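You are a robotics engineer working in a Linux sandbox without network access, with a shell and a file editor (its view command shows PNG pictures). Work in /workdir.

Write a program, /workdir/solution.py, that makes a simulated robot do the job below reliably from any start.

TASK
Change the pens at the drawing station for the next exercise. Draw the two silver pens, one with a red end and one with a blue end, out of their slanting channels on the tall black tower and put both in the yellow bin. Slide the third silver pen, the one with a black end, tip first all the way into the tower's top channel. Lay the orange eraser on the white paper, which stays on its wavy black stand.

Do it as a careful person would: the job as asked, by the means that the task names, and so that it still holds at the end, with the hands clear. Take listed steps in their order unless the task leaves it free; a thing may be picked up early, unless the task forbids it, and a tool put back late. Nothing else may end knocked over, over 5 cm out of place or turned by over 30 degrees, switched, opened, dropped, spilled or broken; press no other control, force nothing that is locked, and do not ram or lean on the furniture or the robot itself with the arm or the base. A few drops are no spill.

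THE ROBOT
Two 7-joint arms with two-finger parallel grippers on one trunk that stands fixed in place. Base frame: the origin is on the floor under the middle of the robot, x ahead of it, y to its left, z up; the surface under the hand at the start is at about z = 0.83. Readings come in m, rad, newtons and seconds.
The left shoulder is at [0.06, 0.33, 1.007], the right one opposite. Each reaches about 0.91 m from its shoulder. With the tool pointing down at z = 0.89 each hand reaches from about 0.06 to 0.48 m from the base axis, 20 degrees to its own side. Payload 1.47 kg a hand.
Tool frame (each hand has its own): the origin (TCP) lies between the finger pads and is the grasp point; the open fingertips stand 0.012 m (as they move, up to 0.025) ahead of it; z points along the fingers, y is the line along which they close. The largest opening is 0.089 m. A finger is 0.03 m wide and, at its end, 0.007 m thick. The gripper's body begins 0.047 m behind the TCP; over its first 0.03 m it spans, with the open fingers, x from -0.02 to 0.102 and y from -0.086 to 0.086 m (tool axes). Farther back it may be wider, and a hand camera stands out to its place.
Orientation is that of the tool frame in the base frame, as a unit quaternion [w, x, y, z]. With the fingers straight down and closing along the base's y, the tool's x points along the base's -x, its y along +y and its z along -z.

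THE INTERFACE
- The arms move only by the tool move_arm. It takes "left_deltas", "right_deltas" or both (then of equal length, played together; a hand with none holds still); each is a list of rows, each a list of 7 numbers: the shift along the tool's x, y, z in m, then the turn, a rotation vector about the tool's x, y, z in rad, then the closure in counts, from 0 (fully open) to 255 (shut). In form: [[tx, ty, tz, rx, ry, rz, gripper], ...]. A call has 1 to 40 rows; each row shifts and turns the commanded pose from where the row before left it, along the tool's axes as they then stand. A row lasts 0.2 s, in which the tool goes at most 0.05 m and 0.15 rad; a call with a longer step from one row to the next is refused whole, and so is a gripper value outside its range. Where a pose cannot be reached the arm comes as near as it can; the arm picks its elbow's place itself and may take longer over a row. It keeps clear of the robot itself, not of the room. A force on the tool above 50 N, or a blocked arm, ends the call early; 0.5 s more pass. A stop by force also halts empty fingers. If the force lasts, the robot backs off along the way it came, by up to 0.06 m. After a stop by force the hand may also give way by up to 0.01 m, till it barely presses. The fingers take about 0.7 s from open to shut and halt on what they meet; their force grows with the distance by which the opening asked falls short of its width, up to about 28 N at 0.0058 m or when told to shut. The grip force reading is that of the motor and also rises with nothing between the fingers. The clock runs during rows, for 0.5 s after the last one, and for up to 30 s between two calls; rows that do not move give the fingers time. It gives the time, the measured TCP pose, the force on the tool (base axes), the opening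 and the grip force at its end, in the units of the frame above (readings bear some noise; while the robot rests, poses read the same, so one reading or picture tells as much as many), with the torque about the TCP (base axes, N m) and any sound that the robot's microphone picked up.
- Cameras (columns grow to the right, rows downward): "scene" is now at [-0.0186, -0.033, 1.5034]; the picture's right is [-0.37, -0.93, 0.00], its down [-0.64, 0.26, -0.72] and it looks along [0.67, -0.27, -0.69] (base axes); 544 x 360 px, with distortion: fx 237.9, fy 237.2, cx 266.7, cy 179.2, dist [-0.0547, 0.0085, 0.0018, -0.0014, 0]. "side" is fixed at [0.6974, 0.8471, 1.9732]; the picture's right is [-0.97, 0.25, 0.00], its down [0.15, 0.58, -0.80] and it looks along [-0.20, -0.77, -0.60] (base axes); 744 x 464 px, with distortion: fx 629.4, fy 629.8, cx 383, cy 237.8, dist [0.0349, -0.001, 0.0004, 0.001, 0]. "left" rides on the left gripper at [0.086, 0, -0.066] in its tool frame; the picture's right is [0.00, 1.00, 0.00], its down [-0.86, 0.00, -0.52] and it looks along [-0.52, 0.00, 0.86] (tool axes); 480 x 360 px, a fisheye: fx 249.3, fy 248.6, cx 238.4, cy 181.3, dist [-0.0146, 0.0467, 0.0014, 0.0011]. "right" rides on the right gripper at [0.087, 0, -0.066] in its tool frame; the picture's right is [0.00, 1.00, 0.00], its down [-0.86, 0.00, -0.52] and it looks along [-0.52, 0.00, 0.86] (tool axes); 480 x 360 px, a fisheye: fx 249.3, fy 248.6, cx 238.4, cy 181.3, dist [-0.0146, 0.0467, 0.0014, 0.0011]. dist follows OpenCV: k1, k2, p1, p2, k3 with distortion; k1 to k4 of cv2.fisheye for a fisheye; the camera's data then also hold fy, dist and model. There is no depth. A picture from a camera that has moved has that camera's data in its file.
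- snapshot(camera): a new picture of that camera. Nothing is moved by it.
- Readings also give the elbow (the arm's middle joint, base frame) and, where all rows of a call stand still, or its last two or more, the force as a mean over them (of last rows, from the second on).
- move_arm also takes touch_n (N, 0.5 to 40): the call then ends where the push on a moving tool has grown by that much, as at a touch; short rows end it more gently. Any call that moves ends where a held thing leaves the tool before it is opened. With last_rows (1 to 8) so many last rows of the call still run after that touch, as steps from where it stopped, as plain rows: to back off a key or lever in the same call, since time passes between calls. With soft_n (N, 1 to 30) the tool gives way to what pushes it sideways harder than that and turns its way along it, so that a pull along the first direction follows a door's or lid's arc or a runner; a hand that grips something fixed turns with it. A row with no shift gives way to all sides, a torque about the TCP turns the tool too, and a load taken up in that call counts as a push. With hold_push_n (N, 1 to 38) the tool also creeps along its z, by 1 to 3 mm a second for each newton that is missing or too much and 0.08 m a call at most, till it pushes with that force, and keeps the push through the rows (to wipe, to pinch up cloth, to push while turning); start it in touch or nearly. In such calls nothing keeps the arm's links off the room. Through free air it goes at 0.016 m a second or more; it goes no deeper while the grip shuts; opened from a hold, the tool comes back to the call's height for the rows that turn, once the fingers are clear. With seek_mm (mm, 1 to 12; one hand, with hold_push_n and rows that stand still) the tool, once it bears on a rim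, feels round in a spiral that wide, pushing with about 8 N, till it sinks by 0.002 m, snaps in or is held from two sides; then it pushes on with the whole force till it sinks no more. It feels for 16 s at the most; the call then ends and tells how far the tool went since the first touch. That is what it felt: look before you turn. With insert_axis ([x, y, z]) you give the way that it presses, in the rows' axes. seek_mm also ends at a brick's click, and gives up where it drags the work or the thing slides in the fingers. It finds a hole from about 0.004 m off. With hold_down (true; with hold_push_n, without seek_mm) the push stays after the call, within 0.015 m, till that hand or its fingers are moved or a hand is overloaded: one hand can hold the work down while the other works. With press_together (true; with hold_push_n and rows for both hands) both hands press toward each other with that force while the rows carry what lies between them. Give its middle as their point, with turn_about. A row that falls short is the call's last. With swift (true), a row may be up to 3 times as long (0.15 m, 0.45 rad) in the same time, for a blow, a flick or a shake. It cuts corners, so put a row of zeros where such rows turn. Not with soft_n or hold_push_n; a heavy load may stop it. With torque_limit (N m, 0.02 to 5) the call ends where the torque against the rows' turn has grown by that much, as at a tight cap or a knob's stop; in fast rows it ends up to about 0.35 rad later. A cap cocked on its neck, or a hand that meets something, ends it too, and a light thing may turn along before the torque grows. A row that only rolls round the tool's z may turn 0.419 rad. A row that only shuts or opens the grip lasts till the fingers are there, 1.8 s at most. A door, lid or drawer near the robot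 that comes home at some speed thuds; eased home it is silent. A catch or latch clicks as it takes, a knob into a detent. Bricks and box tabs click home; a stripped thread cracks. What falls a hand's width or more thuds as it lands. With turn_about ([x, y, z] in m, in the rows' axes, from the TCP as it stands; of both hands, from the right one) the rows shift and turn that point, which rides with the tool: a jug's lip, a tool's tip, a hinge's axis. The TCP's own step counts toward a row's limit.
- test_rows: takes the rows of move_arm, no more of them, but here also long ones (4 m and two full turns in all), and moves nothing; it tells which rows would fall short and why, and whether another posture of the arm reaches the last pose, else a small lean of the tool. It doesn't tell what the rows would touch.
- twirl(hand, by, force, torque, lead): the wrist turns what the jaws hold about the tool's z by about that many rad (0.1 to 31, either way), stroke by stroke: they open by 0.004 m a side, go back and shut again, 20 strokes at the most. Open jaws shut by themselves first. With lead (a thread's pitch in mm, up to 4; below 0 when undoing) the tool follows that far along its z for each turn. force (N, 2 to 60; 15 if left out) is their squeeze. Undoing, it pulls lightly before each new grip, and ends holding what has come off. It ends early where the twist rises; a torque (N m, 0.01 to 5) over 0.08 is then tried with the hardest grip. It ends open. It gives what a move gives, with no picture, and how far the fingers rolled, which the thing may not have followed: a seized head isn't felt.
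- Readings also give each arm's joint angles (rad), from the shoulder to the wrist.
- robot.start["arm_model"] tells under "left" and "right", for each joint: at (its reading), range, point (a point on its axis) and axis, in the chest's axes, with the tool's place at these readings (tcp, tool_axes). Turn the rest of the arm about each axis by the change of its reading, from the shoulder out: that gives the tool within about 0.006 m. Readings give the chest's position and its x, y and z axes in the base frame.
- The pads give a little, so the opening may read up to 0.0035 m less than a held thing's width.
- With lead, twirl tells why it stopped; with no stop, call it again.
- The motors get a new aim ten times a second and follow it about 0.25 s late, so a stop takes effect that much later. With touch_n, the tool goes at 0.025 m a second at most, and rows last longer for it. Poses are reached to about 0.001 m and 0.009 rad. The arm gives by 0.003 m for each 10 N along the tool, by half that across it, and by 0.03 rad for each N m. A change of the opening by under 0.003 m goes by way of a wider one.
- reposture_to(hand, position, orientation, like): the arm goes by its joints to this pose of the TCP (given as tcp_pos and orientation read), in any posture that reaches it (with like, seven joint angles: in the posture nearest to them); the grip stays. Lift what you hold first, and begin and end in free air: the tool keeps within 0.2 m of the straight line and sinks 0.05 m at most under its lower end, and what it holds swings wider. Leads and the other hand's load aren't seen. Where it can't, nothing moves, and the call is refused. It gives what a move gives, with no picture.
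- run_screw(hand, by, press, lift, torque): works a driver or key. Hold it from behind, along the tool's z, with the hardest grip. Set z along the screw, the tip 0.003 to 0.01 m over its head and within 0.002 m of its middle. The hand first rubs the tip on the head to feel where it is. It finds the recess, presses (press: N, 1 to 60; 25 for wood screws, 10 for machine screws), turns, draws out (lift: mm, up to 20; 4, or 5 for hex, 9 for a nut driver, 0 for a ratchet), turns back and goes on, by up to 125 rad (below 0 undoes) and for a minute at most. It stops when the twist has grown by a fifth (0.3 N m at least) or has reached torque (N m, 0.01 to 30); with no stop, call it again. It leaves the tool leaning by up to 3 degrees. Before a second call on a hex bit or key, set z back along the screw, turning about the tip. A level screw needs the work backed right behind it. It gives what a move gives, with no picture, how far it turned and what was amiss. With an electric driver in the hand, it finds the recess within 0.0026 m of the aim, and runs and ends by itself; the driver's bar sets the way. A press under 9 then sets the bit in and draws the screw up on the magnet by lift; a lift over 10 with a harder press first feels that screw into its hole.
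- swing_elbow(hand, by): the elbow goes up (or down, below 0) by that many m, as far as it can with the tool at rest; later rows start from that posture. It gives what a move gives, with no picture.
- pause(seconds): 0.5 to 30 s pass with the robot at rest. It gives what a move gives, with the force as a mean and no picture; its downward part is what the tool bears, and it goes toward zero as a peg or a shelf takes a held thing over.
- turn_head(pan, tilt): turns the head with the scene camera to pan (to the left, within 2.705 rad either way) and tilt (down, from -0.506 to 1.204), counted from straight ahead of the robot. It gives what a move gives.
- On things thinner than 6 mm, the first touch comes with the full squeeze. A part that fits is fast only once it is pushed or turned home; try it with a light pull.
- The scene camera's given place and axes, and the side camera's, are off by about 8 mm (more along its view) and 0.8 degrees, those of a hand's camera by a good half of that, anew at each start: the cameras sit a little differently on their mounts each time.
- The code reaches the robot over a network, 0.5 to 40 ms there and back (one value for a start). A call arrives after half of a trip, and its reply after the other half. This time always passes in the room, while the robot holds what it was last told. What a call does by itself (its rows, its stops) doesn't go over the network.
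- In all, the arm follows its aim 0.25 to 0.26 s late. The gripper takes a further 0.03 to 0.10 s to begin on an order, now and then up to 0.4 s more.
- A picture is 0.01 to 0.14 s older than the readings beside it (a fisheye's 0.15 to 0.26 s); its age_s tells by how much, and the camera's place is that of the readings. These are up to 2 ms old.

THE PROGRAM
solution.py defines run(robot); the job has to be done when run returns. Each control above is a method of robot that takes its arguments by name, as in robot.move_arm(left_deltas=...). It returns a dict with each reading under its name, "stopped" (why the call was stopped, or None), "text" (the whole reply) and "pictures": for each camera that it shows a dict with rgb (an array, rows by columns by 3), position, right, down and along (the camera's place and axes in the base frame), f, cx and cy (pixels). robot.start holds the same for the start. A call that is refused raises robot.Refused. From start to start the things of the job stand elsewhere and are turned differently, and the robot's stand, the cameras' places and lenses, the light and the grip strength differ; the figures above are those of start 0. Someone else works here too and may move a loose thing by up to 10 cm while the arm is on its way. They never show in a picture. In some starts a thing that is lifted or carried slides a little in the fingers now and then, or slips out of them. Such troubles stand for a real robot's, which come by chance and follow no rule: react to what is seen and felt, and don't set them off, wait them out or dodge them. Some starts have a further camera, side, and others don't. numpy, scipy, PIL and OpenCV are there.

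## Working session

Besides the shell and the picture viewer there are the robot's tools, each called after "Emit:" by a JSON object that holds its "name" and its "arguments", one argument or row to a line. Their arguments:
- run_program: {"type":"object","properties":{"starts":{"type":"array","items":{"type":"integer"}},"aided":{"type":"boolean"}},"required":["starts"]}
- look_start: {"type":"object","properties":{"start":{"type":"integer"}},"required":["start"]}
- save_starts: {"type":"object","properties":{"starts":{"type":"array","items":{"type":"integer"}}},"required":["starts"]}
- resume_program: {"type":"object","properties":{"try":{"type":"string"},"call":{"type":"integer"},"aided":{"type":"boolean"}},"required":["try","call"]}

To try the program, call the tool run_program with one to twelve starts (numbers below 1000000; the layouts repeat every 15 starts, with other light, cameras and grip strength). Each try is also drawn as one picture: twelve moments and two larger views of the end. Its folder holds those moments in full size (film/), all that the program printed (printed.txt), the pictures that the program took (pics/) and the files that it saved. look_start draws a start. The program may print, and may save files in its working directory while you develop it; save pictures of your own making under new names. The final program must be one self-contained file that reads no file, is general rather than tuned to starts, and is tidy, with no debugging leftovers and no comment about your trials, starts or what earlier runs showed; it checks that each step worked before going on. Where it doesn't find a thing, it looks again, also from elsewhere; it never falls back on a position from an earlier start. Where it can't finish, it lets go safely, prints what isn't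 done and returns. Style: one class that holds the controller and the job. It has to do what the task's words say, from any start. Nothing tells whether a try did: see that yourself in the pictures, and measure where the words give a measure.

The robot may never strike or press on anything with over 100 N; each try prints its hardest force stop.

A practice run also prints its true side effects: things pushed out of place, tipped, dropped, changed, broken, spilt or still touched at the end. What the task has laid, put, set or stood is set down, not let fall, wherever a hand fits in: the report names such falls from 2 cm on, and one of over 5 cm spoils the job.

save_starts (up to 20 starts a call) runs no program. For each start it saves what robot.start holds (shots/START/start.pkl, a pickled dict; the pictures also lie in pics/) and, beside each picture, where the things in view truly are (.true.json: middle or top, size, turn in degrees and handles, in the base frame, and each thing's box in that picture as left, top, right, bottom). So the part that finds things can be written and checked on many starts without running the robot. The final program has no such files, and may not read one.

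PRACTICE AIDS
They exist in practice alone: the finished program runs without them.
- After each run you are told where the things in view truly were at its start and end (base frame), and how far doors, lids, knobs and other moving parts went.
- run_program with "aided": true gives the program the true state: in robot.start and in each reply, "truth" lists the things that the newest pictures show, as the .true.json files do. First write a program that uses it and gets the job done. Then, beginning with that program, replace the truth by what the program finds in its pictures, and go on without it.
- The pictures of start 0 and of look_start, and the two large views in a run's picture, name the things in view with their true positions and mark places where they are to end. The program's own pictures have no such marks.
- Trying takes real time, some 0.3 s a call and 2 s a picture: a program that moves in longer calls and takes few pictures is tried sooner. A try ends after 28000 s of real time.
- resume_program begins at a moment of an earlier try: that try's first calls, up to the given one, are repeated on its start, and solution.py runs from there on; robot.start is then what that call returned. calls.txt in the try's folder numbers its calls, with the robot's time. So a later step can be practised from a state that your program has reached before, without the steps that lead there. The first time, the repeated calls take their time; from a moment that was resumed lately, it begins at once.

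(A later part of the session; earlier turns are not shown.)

```bash
cd /workdir && cat dev/part3.py; cat dev/dbg.py; cat dev/lg.sh; cat dev/off.py; cat dev/mont.py
```

```text
    def spot(self, view, name, centre, radius):
        """Note where a thing is, if it shows in this picture; tells whether it does."""
        if name == "bin":
            place = self.spot_bin(view)
        elif name == "paper":
            place = self.spot_paper(view)
        elif name == "eraser":
            place = self.spot_eraser(view, np.r_[centre[:2], self.table], radius)
        else:
            place = self.spot_pen(view, name, centre, radius)
        if place is None or np.linalg.norm((place[0] - SHOULDER)[:2]) > 0.85 or place[0][0] < 0.15:
            return False
        self.places[name] = place
        return True

    def look_at(self, target, lean=19, distance=0.4):
        """A picture with a target a little above its middle, from the steepest pose that has room."""
        yaw = self.bearing(target - SHOULDER) / 2
        poses = [(target - axes @ (CAMERA + distance * CAMERA_SIGHT), axes)
                 for axes in (self.downward(yaw, min(lean + more, 58)) for more in range(0, 40, 8))]
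        self.travel(*max(poses, key=lambda pose: min(self.margin([pose]), 0.02)))
        return self.look()

    def find(self, name):
        """Look for a thing where it was last seen, then all over the table, each time in a new order."""
        turn = self.searches[name] = self.searches.get(name, -1) + 1
        points = [(np.r_[self.by_tower(x, y, 0)[:2], self.table], lean) for x, y, lean in SEARCH_POINTS]
        points = points[turn % 3:] + points[:turn % 3]
        if name in self.places:
            points.insert(0, (self.places.pop(name)[0], 38 if name == "paper" else 19))
        for target, lean in points:
            view = self.look_at(target, lean)
            for other in ("bin", "paper"):
                if other != name and other not in self.places:
                    self.spot(view, other, target, 0.35)
            if self.spot(view, name, target, 0.35):
                return view
        raise RuntimeError(f"the {name} was not found")

    def has_moved(self, name, before, tolerance):
        (old, old_axes), (new, new_axes) = before, self.places[name]
        turned = abs(self.nearest_angle(self.bearing(new_axes[:, 0]) - self.bearing(old_axes[:, 0]), 0))
        if name == "eraser":
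            turned = min(turned, 180 - turned)
        return np.linalg.norm(new - old) > tolerance or turned > 600 * tolerance

    # ------------------------------------------------------------------ picking up and setting down

    @staticmethod
    def fingertip_drop(axes, opening):
        """How far the lowest corner of a finger is below the TCP."""
        return np.abs(axes[2]) @ [0.015, opening / 2 + 0.007, FINGERTIP]

    def grasps(self, name, opening, wanted_lean):
        """Options (cost, hand pose, the thing's pose in the tool's axes) to grip a thing that lies flat."""
        centre, axes = self.places[name]
        if name == "eraser":
            holds = [(abs(x) * 100, x, flip) for x in (0, 0.015, -0.015) for flip in (0, 180)]
        else:
            holds = [(0, PEN_SHAFT_GRIP - PEN_LENGTH / 2, 0)]
            holds += [(4 + abs(x) * 20, x, flip) for x in (0, 0.02, -0.02, 0.04, -0.04) for flip in (0, 180)]
        options = []
        for (cost, x, flip), lean, roll in itertools.product(holds, (0, 10, 20, 32, -10, -20, -32), (0, 10, -10)):
            hand = axes @ self.turn("z", flip) @ self.turn("x", roll) @ self.turn("y", lean)
            height = self.table + 0.0015 + self.fingertip_drop(hand, opening)
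            position = centre + x * axes[:, 0]
            position = position + hand[:, 2] * (height - position[2]) / hand[2, 2]
            winding = abs(self.nearest_angle(self.bearing(hand[:, 0]) - self.bearing(centre - SHOULDER), 0))
            cost += abs(lean - wanted_lean) / 8 + abs(roll) / 5 + winding / 180 + 4 * (name != "eraser" and lean != 0)
            options.append((cost, (position, hand), ((centre - position) @ hand, hand.T @ axes)))
        return options

    def pick_up(self, name, wanted_lean=0):
        """Grip a thing that lies flat, after a close look has found it where it was expected."""
        opening = 0.044 if name == "eraser" else 0.038
        if name not in self.places:
            self.find(name)
        self.grip(opening)
        for _ in range(4):
            planned = self.places[name]
            overhead, near, _ = self.approach(*self.best_option(self.grasps(name, opening, wanted_lean),
                                                                opening, True, name)[1], True)
            self.travel(*overhead)
            self.move(*near, step=0.02)
            view = self.look()
            if not self.spot(view, name, planned[0], 0.18):
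                self.find(name)
            elif not self.has_moved(name, planned, 0.02):
                _, grasp, held = self.best_option(self.grasps(name, opening, wanted_lean), opening, True, name)
                if np.linalg.norm(grasp[1] - near[1]) < 0.4:
                    break
        else:
            raise RuntimeError(f"the {name} does not show clearly from close by")
        self.move(grasp[0] - 0.06 * grasp[1][:, 2], grasp[1], step=0.015)
        self.move(*grasp, touch_n=6)
        if self.touched():
            self.move(self.pose()[0] + 0.0015 * UP)
        if np.linalg.norm(self.pose()[0] - grasp[0]) < 0.008:
            self.grip(0)
        least, most = (0.008, 0.026) if name == "eraser" else (0.012, 0.018)
        gripped = self.holds() and least < self.state["right_gripper_width"] < most
        if gripped:
            self.cargo = {"name": name, "pose": held, "length": ERASER_SIZE[0] if name == "eraser" else PEN_LENGTH}
            del self.places[name]
        else:
            self.grip(opening)
        self.back_away(0.11)
        self.check_cargo()
        if not gripped:
            self.find(name)
            raise RuntimeError(f"the fingers missed the {name}")

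    def resting_pose(self, spot, axes):
        """The hand's pose with its load over a spot in these axes and its fingertips at the spot's height."""
        centre, held = self.cargo["pose"]
        hand = axes @ held.T
        return np.r_[(spot - hand @ centre)[:2], spot[2] + self.fingertip_drop(hand, 0.02)], hand

    def set_down(self, pose, touch, doubt):
        """Lower the load till it touches and let go, unless it touches too early; tells whether it let go."""
        overhead, near, (position, axes) = self.approach(*pose, False)
        self.move(*overhead, step=0.02)
        self.move(*near, step=0.02)
        self.check_cargo()
        self.move(position - doubt * UP, axes, touch_n=touch)
        released = self.holds() and self.pose()[0][2] < position[2] + max(doubt, 0.025)
        if released:
            if self.touched():
                self.move(self.pose()[0] + 0.001 * UP)
            self.grip(self.state["right_gripper_width"] + 0.012)
            self.places[self.cargo["name"]] = self.load_pose()
            self.cargo = None
        self.move(self.pose()[0] + 0.03 * UP, step=0.01)
        self.move(np.r_[self.pose()[0][:2], overhead[0][2]], step=0.025)
        self.check_cargo()
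        return released

    def load_pose(self):
        (position, axes), (centre, held) = self.pose(), self.cargo["pose"]
        return position + axes @ centre, self.downward(self.bearing(axes @ held[:, 0]))

    def lay_aside(self):
        """Set the load down on a free part of the table, turned so that it is easy to pick up again."""
        options = []
        for x, y, yaw in itertools.product((-0.17, -0.11, -0.22), (0.22, 0.15, 0.29, 0.36), range(-90, 181, 30)):
            spot = np.r_[self.by_tower(x, y, 0)[:2], self.table]
            cost = 10 * np.hypot(x + 0.17, y - 0.22) + abs(yaw - 45) / 30
            options.append((cost, self.resting_pose(spot, self.downward(yaw))))
        pose = self.best_option(options, 0.07, False)[1]
        self.travel(*self.approach(*pose, False)[0])
        if not self.set_down(pose, 4, 0.004):
            raise RuntimeError("the table is not free there")

    def let_go(self):
        """Put down whatever is still held: on a free part of the table, or else on what is below."""
        try:
            self.check_cargo()
            if self.cargo:
                self.lay_aside()
        except (RuntimeError, self.robot.Refused) as trouble:
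            print("setback:", trouble)
            if self.holds():
                self.move(np.r_[self.pose()[0][:2], self.table], touch_n=4)
                self.grip(self.state["right_gripper_width"] + 0.012)
                self.rise()
            self.cargo = None

    # ------------------------------------------------------------------ the channels

    def draw_out(self, name):
        """Grip a pen's head from the side and draw it out along its channel."""
        seat, axes = self.channel_pose(self.pens_in_tower[name])
        grasp = seat + axes @ (-0.001, 0.001, -0.007)
        self.grip(0.034)
        self.travel(grasp + axes @ (-0.004, 0, -0.06), axes)
        self.move(grasp + axes @ (-0.004, 0, 0), axes, touch_n=6)
        self.move(grasp, axes, touch_n=4)
        if np.linalg.norm(self.pose()[0] - grasp) < 0.005:
            self.grip(0)
        if self.holds() and 0.016 < self.state["right_gripper_width"] < 0.025:
            self.cargo = {"name": name, "pose": (np.array([0.001 + PEN_LENGTH / 2, 0, 0.007]), np.eye(3)),
                          "length": PEN_LENGTH}
            if self.move(grasp - 0.015 * axes[:, 0], axes, touch_n=15):
                self.move(grasp - 0.185 * axes[:, 0], axes, step=0.015)
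            if self.holds() and (grasp - self.pose()[0]) @ axes[:, 0] > 0.16:
                del self.pens_in_tower[name]
                return
        self.leave_channel()
        self.push_home(name)
        raise RuntimeError(f"the {name} did not come out with the fingers")

    def leave_channel(self):
        self.cargo = None
        self.grip(0.04)
        self.back_away(0.06)

    def slide_in(self, name):
        """Guide the held pen into the top channel as far as the fingers can go, and let go of it."""
        seat, axes = self.channel_pose("top")
        self.travel(seat + axes @ (-0.165, 0.003, -0.017), axes)
        centre = self.spot_pen_in_hand(name)
        self.check_cargo()
        if centre is None:
            raise RuntimeError(f"the {name} does not sit well in the fingers")
        self.cargo["pose"] = centre, self.cargo["pose"][1]
        at_mouth = CHANNEL_MOUTH - centre[0] - PEN_LENGTH / 2
        for side in (0, 0.006, -0.006):
            line = seat + axes @ (0, 0.003, side - centre[2])
            outside = line + (at_mouth - 0.02) * axes[:, 0]
            self.move(outside, axes, step=0.015)
            self.settle(outside, axes)
            self.check_cargo()
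            for _ in range(5):
                self.move(line, axes, touch_n=6)
                depth = (self.pose()[0] - seat) @ axes[:, 0]
                if depth > -0.008 or not self.holds():
                    self.pens_in_tower[name] = "top"
                    self.leave_channel()
                    return
                if depth < at_mouth + 0.01:
                    break
                self.command("pause", seconds=0.5)
                line += axes @ np.clip(0.0005 * (self.state["right_wrist_force"] @ axes) * (0, 1, 1), -0.003, 0.003)
                self.move(line + (depth - 0.002) * axes[:, 0], axes)
            self.move(line + (at_mouth - 0.02) * axes[:, 0], axes, step=0.01)
        raise RuntimeError(f"the {name} does not go into the channel")

    def push_home(self, name):
        """Push a pen in with the side of the fingers; tells whether it was felt to stop at its seat."""
        seat, axes = self.channel_pose(self.pens_in_tower[name])
        self.grip(0.008)
        behind = seat + axes @ (-0.125, -0.015, -0.007)
        self.travel(behind - 0.05 * axes[:, 2], axes)
        self.move(behind, axes, touch_n=6)
        for force in (5, 12):
            self.move(seat + axes @ (-0.005, 0, -0.007), axes, touch_n=force)
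            short = (seat - self.pose()[0]) @ axes[:, 0] - 0.015
            if not self.touched() or short < 0.003:
                break
        if not self.touched():
            del self.pens_in_tower[name]
        home = self.touched() and short < 0.003
        self.move(self.pose()[0] - 0.012 * axes[:, 0], axes, step=0.01)
        self.back_away(0.07)
        return home

    def is_seen_home(self, name):
        """Whether the dot on the side of a pen's head shows where it belongs in the top channel."""
        seat, axes = self.channel_pose("top")
        dot = seat + axes @ (PEN_HEAD / 2, 0, -PEN_HEAD / 2)
        for offset in ((-0.045, 0, -0.07), (-0.03, 0.02, -0.08), (-0.06, -0.02, -0.06)):
            self.travel(seat + axes @ offset, axes)
            if any(np.linalg.norm(place - dot) < 0.006 for place, _ in self.head_dots(self.look(), name, dot, 0.02, axes)):
                return True
        return False

    # ------------------------------------------------------------------ the bin and the paper

    def bin_options(self, side):
        """Options (cost, pose) to lay the held pen along the bin, to one side of its middle line."""
        centre, axes = self.places["bin"]
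        options = []
        for flip, lean, aside in itertools.product((0, 180), (0, -8), (side, 0)):
            lengthwise = axes @ self.turn("z", flip)
            spot = centre + BIN_FLOOR * UP + 0.017 * aside * axes[:, 1] + 0.013 * lengthwise[:, 0]
            roll = -12 * aside * (lengthwise[:, 1] @ axes[:, 1])
            pose = self.resting_pose(spot, lengthwise @ self.turn("x", roll) @ self.turn("y", lean))
            winding = abs(self.nearest_angle(self.yaw_of(pose[1]) - self.bearing(centre - SHOULDER), 0))
            options.append((3 * (aside == 0) + abs(lean) / 16 + winding / 90, pose))
        return options

    def put_in_bin(self, side):
        for _ in range(4):
            planned = self.places["bin"]
            pose = self.best_option(self.bin_options(side), 0.03, False)[1]
            self.travel(*self.approach(*pose, False)[0])
            if not self.spot(self.look(), "bin", planned[0], 0.35) or self.has_moved("bin", planned, 0.012):
                self.find("bin")
                continue
            pose = min((option[1] for option in self.bin_options(side)),
                       key=lambda other: np.linalg.norm(other[0] - pose[0]) + np.linalg.norm(other[1] - pose[1]))
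            if self.set_down(pose, 5, 0.003):
                return
            side = 0
        raise RuntimeError("the pen does not go down into the bin")

    def is_seen_in_bin(self, name):
        """Whether the dot on a pen's head shows on the floor of the bin."""
        view = self.find("bin")
        for shift in (0.05, -0.05, None):
            centre, axes = self.places["bin"]
            for dot, _ in self.head_dots(view, name, centre + (BIN_FLOOR + PEN_HEAD) * UP, 0.15):
                if (np.abs((dot - centre) @ axes)[:2] < BIN_SIZE[:2]).all():
                    return True
            if shift:
                view = self.look_at(centre + shift * axes[:, 0], distance=0.35)
        return False

    def paper_options(self, leans):
        """Options (cost, pose, lean) for the hand over the near half of the paper."""
        centre = self.places["paper"][0]
        heading = self.bearing(centre - SHOULDER)
        spot = centre - 0.035 * self.turn("z", heading)[:, 0]
        return [(abs(lean) / 8 + abs(yaw) / 180, (spot + FINGERTIP * UP, self.downward(heading + yaw, lean)), lean)
                for lean in leans for yaw in range(-150, 181, 30)]

    def is_seen_on_paper(self):
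        view = self.find("paper")
        for lean in (25, 48, None):
            centre, axes = self.places["paper"]
            place = self.spot_eraser(view, centre, 0.2)
            if place and (np.abs((place[0] - centre) @ axes)[:2] < np.array(PAPER_SIZE) / 2 - 0.02).all():
                return True
            if lean:
                view = self.look_at(centre, lean, 0.3)
        return False

    # ------------------------------------------------------------------ the job

    def clear_pen(self, name, again):
        """Bring the red or the blue pen into the bin, from its channel or from where it has fallen."""
        if "bin" not in self.places:
            self.find("bin")
        if name in self.pens_in_tower:
            self.draw_out(name)
        elif again and self.is_seen_in_bin(name):
            return
        else:
            self.pick_up(name)
        self.put_in_bin(1 if name == "red pen" else -1)
        if not self.is_seen_in_bin(name):
            raise RuntimeError(f"the {name} does not show in the bin")
        self.places.pop(name, None)

    def load_pen(self, name, again):
        """Bring the black pen all the way into the top channel."""
        if name not in self.pens_in_tower:
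            if "top" in self.pens_in_tower.values():
                raise RuntimeError("the top channel is not free")
            for _ in range(3):
                self.pick_up(name)
                centre, held = self.cargo["pose"]
                if held[0, 0] > 0.999 and centre[0] > 0.03:
                    break
                self.lay_aside()
            else:
                raise RuntimeError(f"the {name} cannot be gripped behind its middle")
            self.slide_in(name)
        if not (self.push_home(name) and self.is_seen_home(name)):
            raise RuntimeError(f"the {name} is not all the way in the channel")

    def lay_eraser(self, name, again):
        """Lay the eraser on the paper, gripped at the lean with which the arm gets there."""
        if again and self.is_seen_on_paper():
            return
        if not again:
            self.find("paper")
        self.pick_up(name, self.best_option(self.paper_options((0, 10, 20)), 0.03, False, "paper")[2])
        options = []
        for cost, (position, axes), lean in self.paper_options((0, 8, -8, 16, -16)):
            options.append((cost, self.resting_pose(position - FINGERTIP * UP, axes)))
        pose = self.best_option(options, 0.03, False, "paper")[1]
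        self.travel(*self.approach(*pose, False)[0])
        if not self.set_down(pose, 2, 0.035):
            raise RuntimeError("the eraser touched something above the paper")
        del self.places[name]
        if not self.is_seen_on_paper():
            raise RuntimeError("the eraser does not show on the paper")

    def survey(self, name, again):
        """Find the tower, then the bin and the paper, which the hand has to keep clear of."""
        if self.tower is None:
            self.find_tower()
        view = self.find("paper")
        for loose in ("black pen", "eraser"):
            self.spot(view, loose, self.by_tower(-0.1, 0.2, 0), 0.3)

    def attempt(self, step, name):
        for number in range(ATTEMPTS):
            try:
                step(name, number > 0)
                return True
            except (RuntimeError, self.robot.Refused) as trouble:
                print("setback:", trouble)
                self.let_go()
        return False

    def run(self):
        steps = [(self.clear_pen, "red pen", "the red pen is not in the bin"),
                 (self.clear_pen, "blue pen", "the blue pen is not in the bin"),
                 (self.load_pen, "black pen", "the black pen is not all the way in the top channel"),
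                 (self.lay_eraser, "eraser", "the eraser is not on the paper")]
        self.attempt(self.survey, "tower")
        undone = [failure for step, name, failure in steps if not (self.tower and self.attempt(step, name))]
        self.rise()
        print("Not done: " + "; ".join(undone) if undone else "The job is done.")


def run(robot):
    PenChanger(robot).run()


# ---- practice only
import pickle as _pk, sys as _sys, traceback as _tb, time as _time
class _Dbg(PenChanger):
    n = 0
    seen = {}
    def L(self, *a):
        with open('log.txt', 'a') as f:
            with np.printoptions(precision=3, suppress=True, linewidth=200): print(f"{self.state['t']:.1f}", *a, file=f)
    def command(self, control, **kw):
        super().command(control, **kw); r = self.state; p, R = self.pose()
        st = [f.name for f in _tb.extract_stack()[:-1] if f.name not in ('command', 'move', 'run', 'attempt', '<listcomp>', '<module>', 'w')]
        st = [s for s in st if hasattr(PenChanger, s)]
        if control != 'pause':
            self.L(' ', '>'.join(st[-3:]), control[:5], p, 'q', np.round(r['right_joint angles'], 1), 'F', r['right_wrist_force'], 'w', r['right_gripper_width'], (r['stopped'] or '')[:45], r.get('sound', '') or '')
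    def look(self):
        self.command('pause', seconds=0.5); r = self.robot.snapshot(camera='right'); _Dbg.n += 1
        who = [f.name for f in _tb.extract_stack()[:-1] if hasattr(PenChanger, f.name) and f.name not in ('look_at', 'look')][-1]
        _pk.dump({'pic': r['pictures']['right'], 'read': {k: v for k, v in self.state.items() if k != 'pictures'}, 'truth': r.get('truth'), 'mount': self.mount, 'tower': self.tower, 'table': self.table, 'places': self.places, 'cargo': self.cargo}, open(f'v{self.n:03d}.pkl', 'wb'))
        self.now = {t['name'].split()[0]: t for t in r.get('truth') or []}; x = ''
        if self.cargo and self.cargo['name'].split()[0] in self.now:
            t = self.now[self.cargo['name'].split()[0]]; p, R = self.pose(); x = f"IN {((np.array(t['centre']) - p) @ R * 1000).round(1)} tilt {t['tilt']}"
        self.L('LOOK', f'v{self.n:03d}', who, x)
        return self.develop(r['pictures']['right'])
    def spot(self, view, name, *a):
        ok = super().spot(view, name, *a); t = self.now.get({'bin': 'parts', 'paper': 'white'}.get(name, name.split()[0]))
        self.L('SPOT', name, ok and (self.places[name][0], round(self.bearing(self.places[name][1][:, 0]))), t and (t['centre'], t.get('yaw')) or ''); return ok
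    def best_option(self, options, opening, slanting, but=None):
        o = super().best_option(options, opening, slanting, but)
        self.L('PLAN', but, round(o[0], 2), o[1][0], 'z', o[1][1][:, 2], 'yaw', round(self.yaw_of(o[1][1])), 'room', round(self.margin([o[1]], opening, but), 4)); return o
def _wrap(name):
    def w(self, *a, **k):
        try: r = getattr(PenChanger, name)(self, *a, **k)
        except (RuntimeError, self.robot.Refused) as e: self.L('FAIL', name, e); raise
        self.L('RET', name, r if not isinstance(r, dict) else ''); 
        if name == 'find_tower': self.L('TOWER', (self.tower[0] * 1000).round(1), round(self.bearing(self.tower[1][:, 0]), 2), self.mount * 1000)
        return r
    setattr(_Dbg, name, w)
for _n in 'find_tower measure_tower fit_tower spot_pen_in_hand push_home is_seen_home is_seen_in_bin is_seen_on_paper set_down clear_pen load_pen lay_eraser survey lay_aside'.split(): _wrap(_n)
def run(robot):
    _Dbg(robot).run()
#!/bin/bash
# lg.sh run from to [all]
awk -v a=${2:-0} -v b=${3:-99999} '$1>=a && $1<=b' /workdir/runs/$1/log.txt | sed 's/array(//g; s/\[ */[/g; s/  */ /g; s/the force on the tool changed by as much as w/TOUCH/; s/ move_ / /; s/0\.\([0-9]\)/.\1/g' | if [ "$4" = all ]; then cat; elif [ "$4" = noq ]; then sed 's/ q \[[^]]*\]//'; else grep -E 'LOOK|SPOT|PLAN|RET|FAIL|TOWER|TOUCH|left the|thud|force|block' | sed 's/ q \[[^]]*\]//'; fi | cut -c1-190
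import sys,pickle,time,numpy as np,cv2
np.set_printoptions(precision=3,suppress=True,linewidth=170)
import os
src=''.join(open(f'/workdir/dev/part{k}.py').read() for k in (1,2,3) if os.path.exists(f'/workdir/dev/part{k}.py'))
G={};exec(compile(src,'sol','exec'),G);globals().update({k:v for k,v in G.items() if not k.startswith('__')})
class Rb: start={'right_gripper_width':0.089}
OFF={0:(0,0),2:(.1,-.15),3:(.1,-.1),5:(.05,-.15),8:(.05,-.05),9:(.1,0),10:(.05,-.05),11:(.1,-.1),13:(.1,-.1),14:(.05,-.1)}
M,C,obs=pickle.load(open('/workdir/dev/ba1.pkl','rb'))
def mk(s=None):
    P=PenChanger(Rb)
    if s is not None: P.mount=C[s];P.tower=np.array([.5484+OFF[s][0],-.363+OFF[s][1],1.2164]),np.eye(3)
    return P
def ld(f):
    d=pickle.load(open(f,'rb'));return PenChanger.develop(d['pic']),{t['name'].split()[0]:t for t in d['truth'] or []},d
def ang(a,m=360): return (a+m/2)%m-m/2
import sys,pickle,numpy as np,cv2
# usage: mont.py out scale gamma cols files...
out,sc,gam,cols=sys.argv[1],float(sys.argv[2]),float(sys.argv[3]),int(sys.argv[4])
ims=[]
for f in sys.argv[5:]:
    crop=None
    if ':' in f: f,c=f.split(':');crop=[int(v) for v in c.split(',')]
    im=pickle.load(open(f,'rb'))['pic']['rgb'] if f.endswith('pkl') else cv2.imread(f)[...,::-1]
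    if crop: im=im[crop[1]:crop[3],crop[0]:crop[2]]
    im=(255*(im/255.)**gam).astype(np.uint8)
    im=cv2.resize(im,None,fx=sc,fy=sc,interpolation=cv2.INTER_CUBIC)
    im=np.ascontiguousarray(im);cv2.putText(im,f.split('/')[-1][:-4],(3,12),0,0.45,(255,255,0),1);ims.append(im)
h=max(i.shape[0] for i in ims);w=max(i.shape[1] for i in ims)
M=np.zeros((h*((len(ims)+cols-1)//cols),w*cols,3),np.uint8)
for k,i in enumerate(ims): M[k//cols*h:k//cols*h+i.shape[0],k%cols*w:k%cols*w+i.shape[1]]=i
cv2.imwrite(out,M[...,::-1])
```

```bash
cd /workdir && cat > dev/lg.sh <<'EOF'
#!/bin/bash
# lg.sh run from to [all|noq]
awk -v a=${2:-0} -v b=${3:-99999} '$1>=a && $1<=b' /workdir/runs/$1/log.txt | sed 's/array(//g; s/\[ */[/g; s/  */ /g; s/the force on the tool changed by as much as w/TOUCH/; s/ move_ / /; s/\([^0-9]\)0\.\([0-9]\)/\1.\2/g' | if [ "$4" = all ]; then cat; elif [ "$4" = noq ]; then sed 's/ q \[[^]]*\]//'; else grep -E 'LOOK|SPOT|PLAN|RET|FAIL|TOWER|TOUCH|left the|thud|force|block' | sed 's/ q \[[^]]*\]//'; fi | cut -c1-190
EOF
cat runs/009_start0/printed.txt | head -40; tail -1 runs/009_start0/log.txt; dev/lg.sh 009_start0 | grep -n -E 'RET|FAIL' | cut -c1-120 | head -60
```

```text
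setback: the red pen slipped out of the fingers
setback: the pen does not go down into the bin
setback: the fingers missed the blue pen
setback: the pen does not go down into the bin
setback: the pen does not go down into the bin
setback: the blue pen slipped out of the fingers
setback: the pen does not go down into the bin
setback: the pen does not go down into the bin
setback: the eraser slipped out of the fingers
Not done: the blue pen is not in the bin
781.9 RET lay_eraser None
4:16.1 RET fit_tower .12825774765983056
5:16.1 RET fit_tower .15863527211784856
7:22.8 RET fit_tower .21768039462429553
8:22.8 RET measure_tower True
9:22.8 RET find_tower None
32:61.3 RET survey None
34:81.3 FAIL clear_pen the red pen slipped out of the fingers
37:85.3 RET is_seen_in_bin True
38:85.3 RET clear_pen None
67:163.0 FAIL clear_pen the pen does not go down into the bin
70:179.2 RET set_down True
71:179.2 RET lay_aside None
76:190.7 RET is_seen_in_bin False
84:209.8 FAIL clear_pen the fingers missed the blue pen
89:222.0 RET is_seen_in_bin False
122:294.8 FAIL clear_pen the pen does not go down into the bin
125:311.7 RET set_down True
126:311.7 RET lay_aside None
131:323.7 RET is_seen_in_bin False
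164:398.4 FAIL clear_pen the pen does not go down into the bin
167:415.0 RET set_down True
168:415.0 RET lay_aside None
173:427.1 RET is_seen_in_bin False
179:443.2 FAIL clear_pen the blue pen slipped out of the fingers
184:455.1 RET is_seen_in_bin False
219:533.5 FAIL clear_pen the pen does not go down into the bin
222:550.0 RET set_down True
223:550.0 RET lay_aside None
228:563.3 RET is_seen_in_bin False
261:640.4 FAIL clear_pen the pen does not go down into the bin
264:656.8 RET set_down True
265:656.8 RET lay_aside None
271:677.0 RET spot_pen_in_hand [.038 0. .015]
273:699.5 RET push_home True
275:701.5 RET is_seen_home True
276:701.5 RET load_pen None
287:729.1 FAIL lay_eraser the eraser slipped out of the fingers
292:737.3 RET is_seen_on_paper False
305:779.0 RET set_down True
308:781.9 RET is_seen_on_paper True
309:781.9 RET lay_eraser None
```

View /workdir/start0/pics/000_side.png

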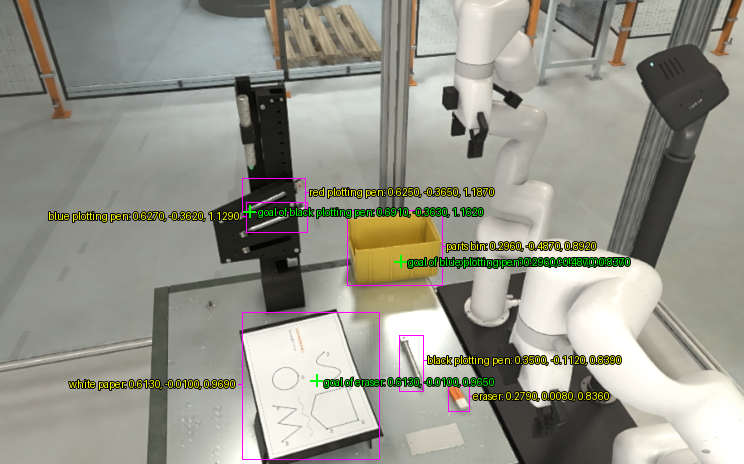

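```bash
cd /workdir && dev/lg.sh 009_start0 61 100 noq; echo ....; dev/lg.sh 009_start0 163 212 noq
```

```text
61.3 LOOK v013 find 
61.3 SPOT paper ([.629, -.017, .97 ]), 5) ([.613, -.01, .969], None)
61.3 SPOT black pen ([.35 , -.111, .839]), 90) ([.35, -.112, .839], 90.0)
61.3 SPOT eraser False ([.279, .008, .836], 97.0)
61.3 RET survey None
63.5 clear_pen>draw_out>grip [.414 -.127 1.058] F [.3, .9, .4] w .034 
64.2 draw_out>travel>rise [.412 -.128 1.079] F [-.6, .5, .8] w .034 
67.9 draw_out>travel>reach [.544 -.294 1.222] F [-.4, .2, -.2] w .034 
68.7 travel>reach>raise_elbow swing [.545 -.294 1.221] F [-.1, .3, -.6] w .034 
71.8 clear_pen>draw_out [.544 -.356 1.219] F [-.2, .2, .5] w .034 
72.5 clear_pen>draw_out [.548 -.355 1.218] F [.3, .4, .5] w .034 
73.6 clear_pen>draw_out>grip [.547 -.354 1.218] F [.5, .0, .2] w .0196 
74.7 clear_pen>draw_out [.533 -.355 1.223] F [.5, 1.3, -.9] w .0196 
77.7 clear_pen>draw_out [.376 -.356 1.285] F [-.2, .4, -.6] w .0196 
77.7 PLAN None .82 [.228 -.495 .863] z [-.15 -.198 -.969] yaw -4 room .0077
81.3 put_in_bin>travel>reach [.227 -.493 1.08 ] F [-.6, .6, .3] w .0 stopped in row 13 (right hand): the held thin 
81.3 FAIL clear_pen the red pen slipped out of the fingers
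83.0 look_at>travel>reach [.239 -.469 1.14 ] F [.4, .2, .9] w .0 
84.3 travel>reach>raise_elbow swing [.239 -.469 1.14 ] F [-.1, .1, .7] w .0 
85.3 LOOK v014 find 
85.3 SPOT bin ([.298, -.488, .83 ]), -4) ([.298, -.49, .892], 87.0)
85.3 RET is_seen_in_bin True
85.3 RET clear_pen None
87.4 clear_pen>draw_out>grip [.239 -.469 1.14 ] F [-.4, -.4, -.2] w .034 
91.5 draw_out>travel>reach [.239 -.468 1.14 ] F [.4, -.5, -.3] w .034 
93.7 travel>reach>raise_elbow swing [.239 -.468 1.14 ] F [.2, -.1, .1] w .034 
96.2 draw_out>travel>reach [.542 -.294 1.153] F [-.8, .0, -.6] w .034 
97.7 travel>reach>raise_elbow swing [.542 -.295 1.154] F [-.1, -.9, .2] w .034 
....
163.0 LOOK v026 find IN [81.9 .2 27.6] tilt 93
163.0 SPOT bin ([.298, -.488, .83 ]), -4) ([.298, -.49, .892], 87.0)
163.0 FAIL clear_pen the pen does not go down into the bin
163.0 PLAN None 1.2 [.306 -.254 .854] z [0. 0. -1.] yaw 30 room .0183
165.5 lay_aside>travel>reach [.305 -.255 1.079] F [-.6, -.4, -.7] w .02 
166.4 travel>reach>raise_elbow swing [.306 -.255 1.079] F [-.1, -.4, -.3] w .02 
167.1 let_go>lay_aside>set_down [.306 -.255 1.08 ] F [-.1, .1, -.5] w .02 
168.8 let_go>lay_aside>set_down [.306 -.252 .964] F [.0, .8, -.3] w .02 
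174.2 let_go>lay_aside>set_down [.305 -.254 .856] F [-.1, -1.1, .9] w .0198 stopped in row 3 (right hand): the force on t 
174.9 let_go>lay_aside>set_down [.305 -.254 .856] F [.1, -.1, .6] w .0198 
175.8 lay_aside>set_down>grip [.305 -.254 .855] F [-1.3, -.3, 1.1] w .0316 
177.1 let_go>lay_aside>set_down [.306 -.255 .884] F [-.3, -.2, -.4] w .0316 
179.2 let_go>lay_aside>set_down [.304 -.254 1.082] F [1.2, .9, -.7] w .0316 
179.2 RET set_down True
179.2 RET lay_aside None
181.5 look_at>travel>reach [.24 -.47 1.137] F [1.1, -.1, .6] w .0316 
182.6 travel>reach>raise_elbow swing [.241 -.469 1.137] F [-.1, 1.0, .4] w .0316 
183.6 LOOK v027 find 
183.6 SPOT bin ([.298, -.489, .83 ]), -4) ([.298, -.49, .892], 87.0)
185.6 look_at>travel>reach [.291 -.477 1.09 ] F [.2, .6, -.1] w .0316 
186.6 travel>reach>raise_elbow swing [.29 -.477 1.091] F [-.1, .4, .4] w .0316 
187.6 LOOK v028 is_seen_in_bin 
188.9 look_at>travel>reach [.19 -.466 1.089] F [.1, -.3, -.6] w .0316 
189.7 travel>reach>raise_elbow swing [.19 -.466 1.089] F [.0, -.2, -.4] w .0316 
190.7 LOOK v029 is_seen_in_bin 
190.7 RET is_seen_in_bin False
191.8 clear_pen>pick_up>grip [.19 -.466 1.089] F [-.1, -.5, .4] w .0374 
191.8 PLAN blue pen .05 [.341 -.233 .856] z [0. 0. -1.] yaw 30 room .0089
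194.2 pick_up>travel>reach [.341 -.231 1.08 ] F [.2, .1, -.6] w .0374 
195.4 travel>reach>raise_elbow swing [.341 -.231 1.081] F [-.4, .4, .1] w .0374 
197.1 clear_pen>pick_up [.34 -.233 .966] F [.0, -.5, -.2] w .0374 
198.1 LOOK v030 pick_up 
198.1 SPOT blue pen ([.377, -.21 , .839]), 30) ([.377, -.212, .839], -60.0)
198.1 PLAN blue pen .05 [.341 -.231 .856] z [0. 0. -1.] yaw 30 room .0074
199.8 clear_pen>pick_up [.341 -.232 .914] F [.0, -.6, -.2] w .0374 
202.5 clear_pen>pick_up [.342 -.232 .871] F [-.1, .1, 1.2] w .0374 stopped in row 2 (right hand): the force on t 
203.2 clear_pen>pick_up [.341 -.232 .873] F [-.2, -.1, -.1] w .0374 
203.9 clear_pen>pick_up>grip [.341 -.232 .873] F [-1.4, .1, -.7] w .0374 
205.4 clear_pen>pick_up>back_away [.341 -.23 .982] F [.3, .2, -.1] w .0374 
206.5 look_at>travel>rise [.342 -.232 1.08 ] F [.0, -.6, -.6] w .0374 
208.0 look_at>travel>reach [.317 -.22 1.147] F [-.3, -.2, -.6] w .0374 
208.8 travel>reach>raise_elbow swing [.317 -.22 1.147] F [-.3, .1, -.1] w .0374 
209.8 LOOK v031 find 
209.8 SPOT blue pen ([.343, -.255, .839]), 30) ([.343, -.258, .839], -60.0)
209.8 FAIL clear_pen the fingers missed the blue pen
```

```bash
cd /workdir/runs/009_start0 && python3 ../../dev/mont.py /tmp/m.png 0.75 1 4 v014.pkl v015.pkl v016.pkl v017.pkl v018.pkl v019.pkl v020.pkl v021.pkl
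```

```text
(no output)
```

View /tmp/m.png

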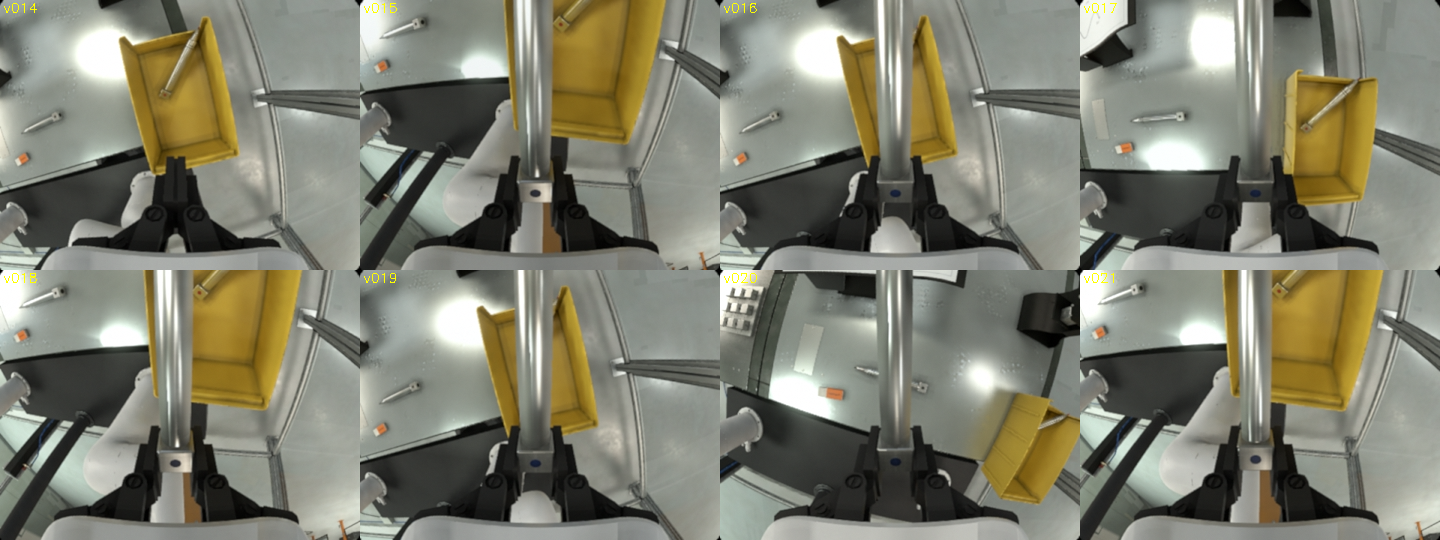

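```bash
cd /workdir && dev/lg.sh 009_start0 | grep -E ' IN |FAIL' | head -24; dev/lg.sh 009_start0 96 116 noq; dev/lg.sh 009_start0 656 790 noq
```

```text
81.3 FAIL clear_pen the red pen slipped out of the fingers
112.4 LOOK v015 put_in_bin IN [83.7 -.4 6.7] tilt 81
117.0 LOOK v016 find IN [83.4 -.9 6.7] tilt 107
121.7 LOOK v017 find IN [83.4 -.7 6.6] tilt 108
125.9 LOOK v018 put_in_bin IN [84.2 -.4 6.2] tilt 81
130.7 LOOK v019 find IN [83.9 -.8 7. ] tilt 107
135.6 LOOK v020 find IN [83.6 -.5 11. ] tilt 105
141.0 LOOK v021 put_in_bin IN [83.2 .5 17.5] tilt 73
145.3 LOOK v022 find IN [83.1 -.5 22.6] tilt 96
149.7 LOOK v023 find IN [83.1 0. 22.3] tilt 115
154.6 LOOK v024 put_in_bin IN [83. 0. 22.1] tilt 70
158.8 LOOK v025 find IN [82.1 .3 26.7] tilt 93
163.0 LOOK v026 find IN [81.9 .2 27.6] tilt 93
163.0 FAIL clear_pen the pen does not go down into the bin
209.8 FAIL clear_pen the fingers missed the blue pen
242.4 LOOK v036 put_in_bin IN [42. .3 18.9] tilt 89
247.3 LOOK v037 find IN [41.6 -.4 18.7] tilt 108
251.5 LOOK v038 find IN [41.2 .4 18.2] tilt 108
255.4 LOOK v039 put_in_bin IN [41.7 -.5 18.5] tilt 89
259.4 LOOK v040 find IN [41.7 -.2 18.4] tilt 108
264.9 LOOK v041 find IN [42. .5 18.3] tilt 108
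271.0 LOOK v042 put_in_bin IN [41.9 -.1 18.2] tilt 89
275.0 LOOK v043 find IN [41.6 -.3 18.3] tilt 108
279.7 LOOK v044 find IN [41.6 .4 19. ] tilt 127
96.2 draw_out>travel>reach [.542 -.294 1.153] F [-.8, .0, -.6] w .034 
97.7 travel>reach>raise_elbow swing [.542 -.295 1.154] F [-.1, -.9, .2] w .034 
100.6 clear_pen>draw_out [.543 -.354 1.154] F [.9, 1.1, -.2] w .034 
101.5 clear_pen>draw_out [.548 -.356 1.153] F [-.3, .0, .1] w .034 
102.4 clear_pen>draw_out>grip [.547 -.356 1.153] F [-.4, -.7, -.6] w .0194 
103.5 clear_pen>draw_out [.533 -.356 1.157] F [.6, -.3, -.8] w .0198 
106.4 clear_pen>draw_out [.367 -.355 1.204] F [-.3, .8, -1.3] w .0198 
106.4 PLAN None .84 [.23 -.47 .863] z [-.124 .215 -.969] yaw -3 room .0077
109.9 put_in_bin>travel>reach [.232 -.469 1.079] F [-.2, -.4, -.3] w .0193 
111.4 travel>reach>raise_elbow swing [.232 -.47 1.079] F [-.8, .5, .0] w .0193 
112.4 LOOK v015 put_in_bin IN [83.7 -.4 6.7] tilt 81
112.4 SPOT bin False ([.298, -.49, .892], 87.0)
115.0 look_at>travel>reach [.238 -.471 1.139] F [-.7, .8, -.4] w .0193 
116.0 travel>reach>raise_elbow swing [.238 -.47 1.138] F [-.3, .1, -1.4] w .0193 
656.8 let_go>lay_aside>set_down [.418 -.179 1.079] F [.0, -.3, -.4] w .0278 
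656.8 RET set_down True
656.8 RET lay_aside None
657.7 load_pen>pick_up>grip [.418 -.179 1.079] F [-.2, .1, -.8] w .0376 
657.7 PLAN black pen .29 [.35 -.152 .856] z [0. 0. -1.] yaw 90 room .0265
659.0 pick_up>travel>reach [.349 -.152 1.081] F [-.4, .5, .5] w .0376 
660.4 travel>reach>raise_elbow swing [.349 -.152 1.08 ] F [-.1, .3, -.6] w .0376 
662.1 load_pen>pick_up [.35 -.151 .965] F [.8, .3, -.1] w .0376 
663.1 LOOK v101 pick_up 
663.1 SPOT black pen ([.347, -.111, .839]), 86) ([.346, -.112, .839], 86.0)
663.1 PLAN black pen .27 [.344 -.152 .856] z [0. 0. -1.] yaw 86 room .0295
664.8 load_pen>pick_up [.345 -.152 .916] F [.3, .0, .6] w .0376 
667.7 load_pen>pick_up [.343 -.152 .855] F [-1.1, .1, -1.0] w .0376 
668.9 load_pen>pick_up>grip [.343 -.152 .856] F [-.2, .1, .8] w .016 
670.4 load_pen>pick_up>back_away [.344 -.153 .965] F [-.1, .2, .4] w .016 
671.5 slide_in>travel>rise [.343 -.151 1.079] F [.1, -.2, -1.1] w .016 
676.0 slide_in>travel>reach [.395 -.346 1.28 ] F [.0, .7, -.3] w .0154 
677.0 LOOK v102 spot_pen_in_hand IN [39.4 .4 16.2] tilt 69
677.0 RET spot_pen_in_hand [.038 0. .015]
678.4 load_pen>slide_in [.443 -.348 1.259] F [.0, .0, -.3] w .0154 
679.1 load_pen>slide_in>settle [.442 -.347 1.26 ] F [-.4, .0, -.1] w .0154 
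679.8 load_pen>slide_in>settle [.443 -.348 1.26 ] F [-.4, .3, -.8] w .0154 
684.9 load_pen>slide_in [.55 -.347 1.22 ] F [-.5, .3, -.7] w .0154 
685.8 slide_in>leave_channel>grip [.55 -.347 1.22 ] F [-.4, -.3, .7] w .0396 
686.9 slide_in>leave_channel>back_away [.549 -.287 1.22 ] F [-.6, -.4, .6] w .0396 
688.0 load_pen>push_home>grip [.549 -.286 1.22 ] F [.4, .3, -.1] w .0075 
689.3 push_home>travel>reach [.427 -.304 1.247] F [.7, 1.2, -.2] w .0075 
691.9 load_pen>push_home [.425 -.356 1.247] F [.7, .3, .2] w .0075 
697.4 load_pen>push_home [.535 -.356 1.22 ] F [-1.5, .0, .1] w .0075 stopped in row 4 (right hand): the force on t 
698.2 load_pen>push_home [.524 -.356 1.224] F [1.3, -.3, .3] w .0075 
699.5 load_pen>push_home>back_away [.524 -.285 1.224] F [-.3, -.9, .0] w .0075 
699.5 RET push_home True
700.5 is_seen_home>travel>reach [.506 -.294 1.232] F [-.3, .2, .2] w .0075 
701.5 LOOK v103 is_seen_home 
701.5 RET is_seen_home True
701.5 RET load_pen None
705.3 look_at>travel>reach [.477 -.055 1.245] F [-.9, .5, .1] w .0075 
706.3 LOOK v104 find 
706.3 SPOT paper ([.619, -.013, .97 ]), 5) ([.613, -.01, .969], None)
706.3 PLAN paper .0 [.589 -.03 .994] z [0. 0. -1.] yaw 30 room .064
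708.4 look_at>travel>reach [.332 -.191 1.1 ] F [.0, -.7, -.2] w .0075 
709.3 travel>reach>raise_elbow swing [.332 -.191 1.101] F [.3, -.1, .5] w .0075 
710.3 LOOK v105 find 
710.3 SPOT eraser ([.281, .007, .836]), 97) ([.279, .008, .836], 97.0)
711.6 lay_eraser>pick_up>grip [.332 -.191 1.101] F [.6, .6, .0] w .0442 
711.6 PLAN eraser .22 [.281 .007 .856] z [0. 0. -1.] yaw 97 room .1548
715.4 pick_up>travel>reach [.281 .007 1.081] F [.7, .2, .1] w .0442 
717.1 lay_eraser>pick_up [.283 .007 .965] F [.3, .0, -.4] w .0442 
718.1 LOOK v106 pick_up 
718.1 SPOT eraser ([.281, -.008, .836]), 96) ([.279, .008, .836], 97.0)
718.1 PLAN eraser .23 [.281 -.008 .856] z [0. 0. -1.] yaw 96 room .1478
719.6 lay_eraser>pick_up [.28 -.007 .915] F [.8, -.3, -.4] w .0442 
722.5 lay_eraser>pick_up [.281 -.008 .856] F [-.4, -.1, -.5] w .0442 
723.5 lay_eraser>pick_up>grip [.281 -.008 .856] F [-.3, .1, .6] w .022 
725.8 lay_eraser>pick_up>back_away [.281 -.008 .966] F [.2, .2, .2] w .022 
725.8 PLAN paper .0 [.589 -.03 .994] z [0. 0. -1.] yaw 30 room .064
726.9 lay_eraser>travel>rise [.281 -.008 1.081] F [-.5, 1.1, .1] w .022 
729.1 lay_eraser>travel>reach [.526 -.029 1.097] F [1.3, -2.7, -1.3] w .0001 stopped in row 9 (right hand): the held thing 
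729.1 FAIL lay_eraser the eraser slipped out of the fingers
731.5 look_at>travel>reach [.464 -.051 1.246] F [-.2, .2, .2] w .0001 
732.5 LOOK v107 find 
732.5 SPOT paper ([.619, -.013, .97 ]), 5) ([.613, -.01, .969], None)
734.0 look_at>travel>reach [.54 -.034 1.17 ] F [-.2, .5, .1] w .0001 
735.0 LOOK v108 is_seen_on_paper 
736.3 look_at>travel>reach [.469 -.054 1.125] F [.2, -.1, -.5] w .0001 
737.3 LOOK v109 is_seen_on_paper 
737.3 RET is_seen_on_paper False
737.3 PLAN paper .0 [.589 -.03 .994] z [0. 0. -1.] yaw 30 room .0641
740.5 look_at>travel>reach [.316 -.359 1.137] F [-.8, .0, -.2] w .0001 
742.0 travel>reach>raise_elbow swing [.316 -.359 1.137] F [.3, -.8, -.8] w .0001 
743.0 LOOK v110 find 
743.0 SPOT eraser False ([.401, .01, .836], 55.0)
745.2 look_at>travel>reach [.321 -.139 1.141] F [.0, .8, -.2] w .0001 
746.2 travel>reach>raise_elbow swing [.321 -.139 1.141] F [-.4, .3, .0] w .0001 
747.2 LOOK v111 find 
747.2 SPOT eraser ([.401, .01 , .836]), 55) ([.401, .01, .836], 55.0)
748.6 lay_eraser>pick_up>grip [.321 -.139 1.141] F [-.1, .5, -.9] w .0437 
748.6 PLAN eraser .06 [.401 .01 .856] z [0. 0. -1.] yaw 55 room .0257
751.5 pick_up>travel>reach [.401 .009 1.081] F [.5, -.5, -.6] w .0437 
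753.2 lay_eraser>pick_up [.401 .009 .965] F [.6, .8, -.5] w .0437 
754.2 LOOK v112 pick_up 
754.2 SPOT eraser ([.4 , .01 , .836]), 55) ([.401, .01, .836], 55.0)
754.2 PLAN eraser .05 [.4 .01 .856] z [0. 0. -1.] yaw 55 room .0254
755.7 lay_eraser>pick_up [.401 .012 .915] F [-.1, -.1, .3] w .0437 
759.7 lay_eraser>pick_up [.401 .01 .854] F [-.5, -1.0, -.1] w .0437 stopped in row 2 (right hand): the force on t 
760.4 lay_eraser>pick_up [.4 .009 .855] F [-.3, .1, .6] w .0437 
761.5 lay_eraser>pick_up>grip [.401 .01 .856] F [-.1, 1.7, 1.6] w .0219 
763.0 lay_eraser>pick_up>back_away [.4 .009 .966] F [.2, .4, .4] w .0219 
763.0 PLAN paper .0 [.589 -.03 .994] z [0. 0. -1.] yaw 30 room .0641
764.1 lay_eraser>travel>rise [.4 .008 1.079] F [-.3, -.5, .0] w .0219 
766.4 lay_eraser>travel>reach [.586 -.031 1.103] F [-.1, .2, -.3] w .0219 
767.4 travel>reach>raise_elbow swing [.586 -.03 1.103] F [.0, .6, -1.3] w .0219 
768.8 lay_eraser>set_down [.59 -.031 1.104] F [.1, -.4, -.1] w .0219 
769.6 lay_eraser>set_down [.589 -.03 1.105] F [.7, -.3, -.2] w .0219 
774.9 lay_eraser>set_down [.588 -.03 .993] F [-.4, .6, .8] w .0219 stopped in row 4 (right hand): the force on t 
775.6 lay_eraser>set_down [.588 -.03 .995] F [-.3, .2, -1.2] w .0219 
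776.5 lay_eraser>set_down>grip [.588 -.03 .995] F [-.8, -.4, .8] w .0341 
777.7 lay_eraser>set_down [.59 -.029 1.026] F [-.8, .3, -.5] w .0341 
779.0 lay_eraser>set_down [.589 -.028 1.104] F [.8, .1, -.2] w .0341 
779.0 RET set_down True
780.9 look_at>travel>reach [.466 -.055 1.244] F [.2, -.1, -.9] w .0341 
781.9 LOOK v113 find 
781.9 SPOT paper ([.618, -.012, .97 ]), 7) ([.611, -.01, .969], None)
781.9 RET is_seen_on_paper True
781.9 RET lay_eraser None
```

```bash
cd /workdir && ls runs/009_start0 | grep -v '^v[0-9]' ; ls runs; ls runs/009_start0/pics | head -5; sed -n 1,3p runs/009_start0/calls.txt; grep -n -i -E 'thud|held thing' runs/009_start0/calls.txt | head; du -sh runs
```

```text
calls.txt
film
film.png
log.txt
pics
printed.txt
solution.py
002_start0
003_start0
004_start0
005_start0
006_start1
006_start2
006_start5
006_start9
007_start2
008_start0
008_start10
008_start11
008_start13
008_start14
008_start2
008_start3
008_start5
008_start8
008_start9
009_start0
000_left.json
000_left.png
000_right.json
000_right.png
000_scene.json
1 5.2 s move_arm
2 7.9 s move_arm
3 9.1 s swing_elbow
438M	runs
```

```bash
cd /workdir && awk '$2>78 && $2<90' runs/009_start0/calls.txt; cat > solution.py <<'EOF'
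def run(robot):
    robot.pause(seconds=1)
EOF
```

```text
59 81.3 s move_arm
60 83.0 s move_arm
61 84.3 s swing_elbow
62 85.3 s pause
63 85.3 s snapshot
64 87.4 s move_arm
```

Emit:
{"name": "resume_program", "arguments": {
  "try": "009_start0",
  "call": 62
}}

```text
start 0: the program ran to its end; ended at 87 s after 1 calls; force stops 0; side effects: none; picture: runs/010_start0/film.png
truly, at the start (base frame, m): red plotting pen middle [0.625, -0.365, 1.187], turned -29.0 degrees; parts bin middle [0.296, -0.487, 0.892], turned 87.0 degrees; blue plotting pen middle [0.627, -0.362, 1.129], turned 35.0 degrees; black plotting pen middle [0.35, -0.112, 0.839], turned 90.0 degrees; top pen channel top [0.691, -0.363, 1.162], turned 0.0 degrees; eraser middle [0.279, 0.008, 0.836], turned 97.0 degrees; white paper middle [0.613, -0.01, 0.969]; aluminium cube middle [0.389, 0.347, 0.85], turned 91.0 degrees; aluminium cube middle [0.389, 0.305, 0.85], turned 90.0 degrees; aluminium cube middle [0.389, 0.389, 0.85], turned 89.0 degrees; aluminium cube middle [0.431, 0.347, 0.85], turned 91.0 degrees; aluminium cube middle [0.431, 0.305, 0.85], turned 89.0 degrees; aluminium cube middle [0.431, 0.389, 0.85], turned 89.0 degrees; aluminium cube middle [0.473, 0.347, 0.85], turned 90.0 degrees; aluminium cube middle [0.473, 0.305, 0.85], turned 89.0 degrees; silver cube tray middle [0.431, 0.347, 0.835], turned 90.0 degrees
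truly, at the end (base frame, m): red plotting pen middle [0.359, -0.499, 0.873], turned -49.0 degrees; parts bin middle [0.296, -0.487, 0.892], turned 87.0 degrees; blue plotting pen middle [0.627, -0.362, 1.129], turned 35.0 degrees; black plotting pen middle [0.35, -0.112, 0.839], turned 90.0 degrees; top pen channel top [0.691, -0.363, 1.162], turned 0.0 degrees; eraser middle [0.279, 0.008, 0.836], turned 97.0 degrees; white paper middle [0.613, -0.01, 0.969]; aluminium cube middle [0.389, 0.347, 0.85], turned 91.0 degrees; aluminium cube middle [0.389, 0.305, 0.85], turned 90.0 degrees; aluminium cube middle [0.389, 0.389, 0.85], turned 89.0 degrees; aluminium cube middle [0.586, -0.402, 0.971], turned 90.0 degrees; aluminium cube middle [0.431, 0.347, 0.85], turned 91.0 degrees; aluminium cube middle [0.431, 0.305, 0.85], turned 89.0 degrees; aluminium cube middle [0.431, 0.389, 0.85], turned 89.0 degrees; aluminium cube middle [0.473, 0.347, 0.85], turned 90.0 degrees; aluminium cube middle [0.473, 0.305, 0.85], turned 89.0 degrees
truly, parts that move: reference pin slides from 0 (shut) to 35 (open) mm: 0 at the start, 0 to 0 on the way, 0 at the end
```

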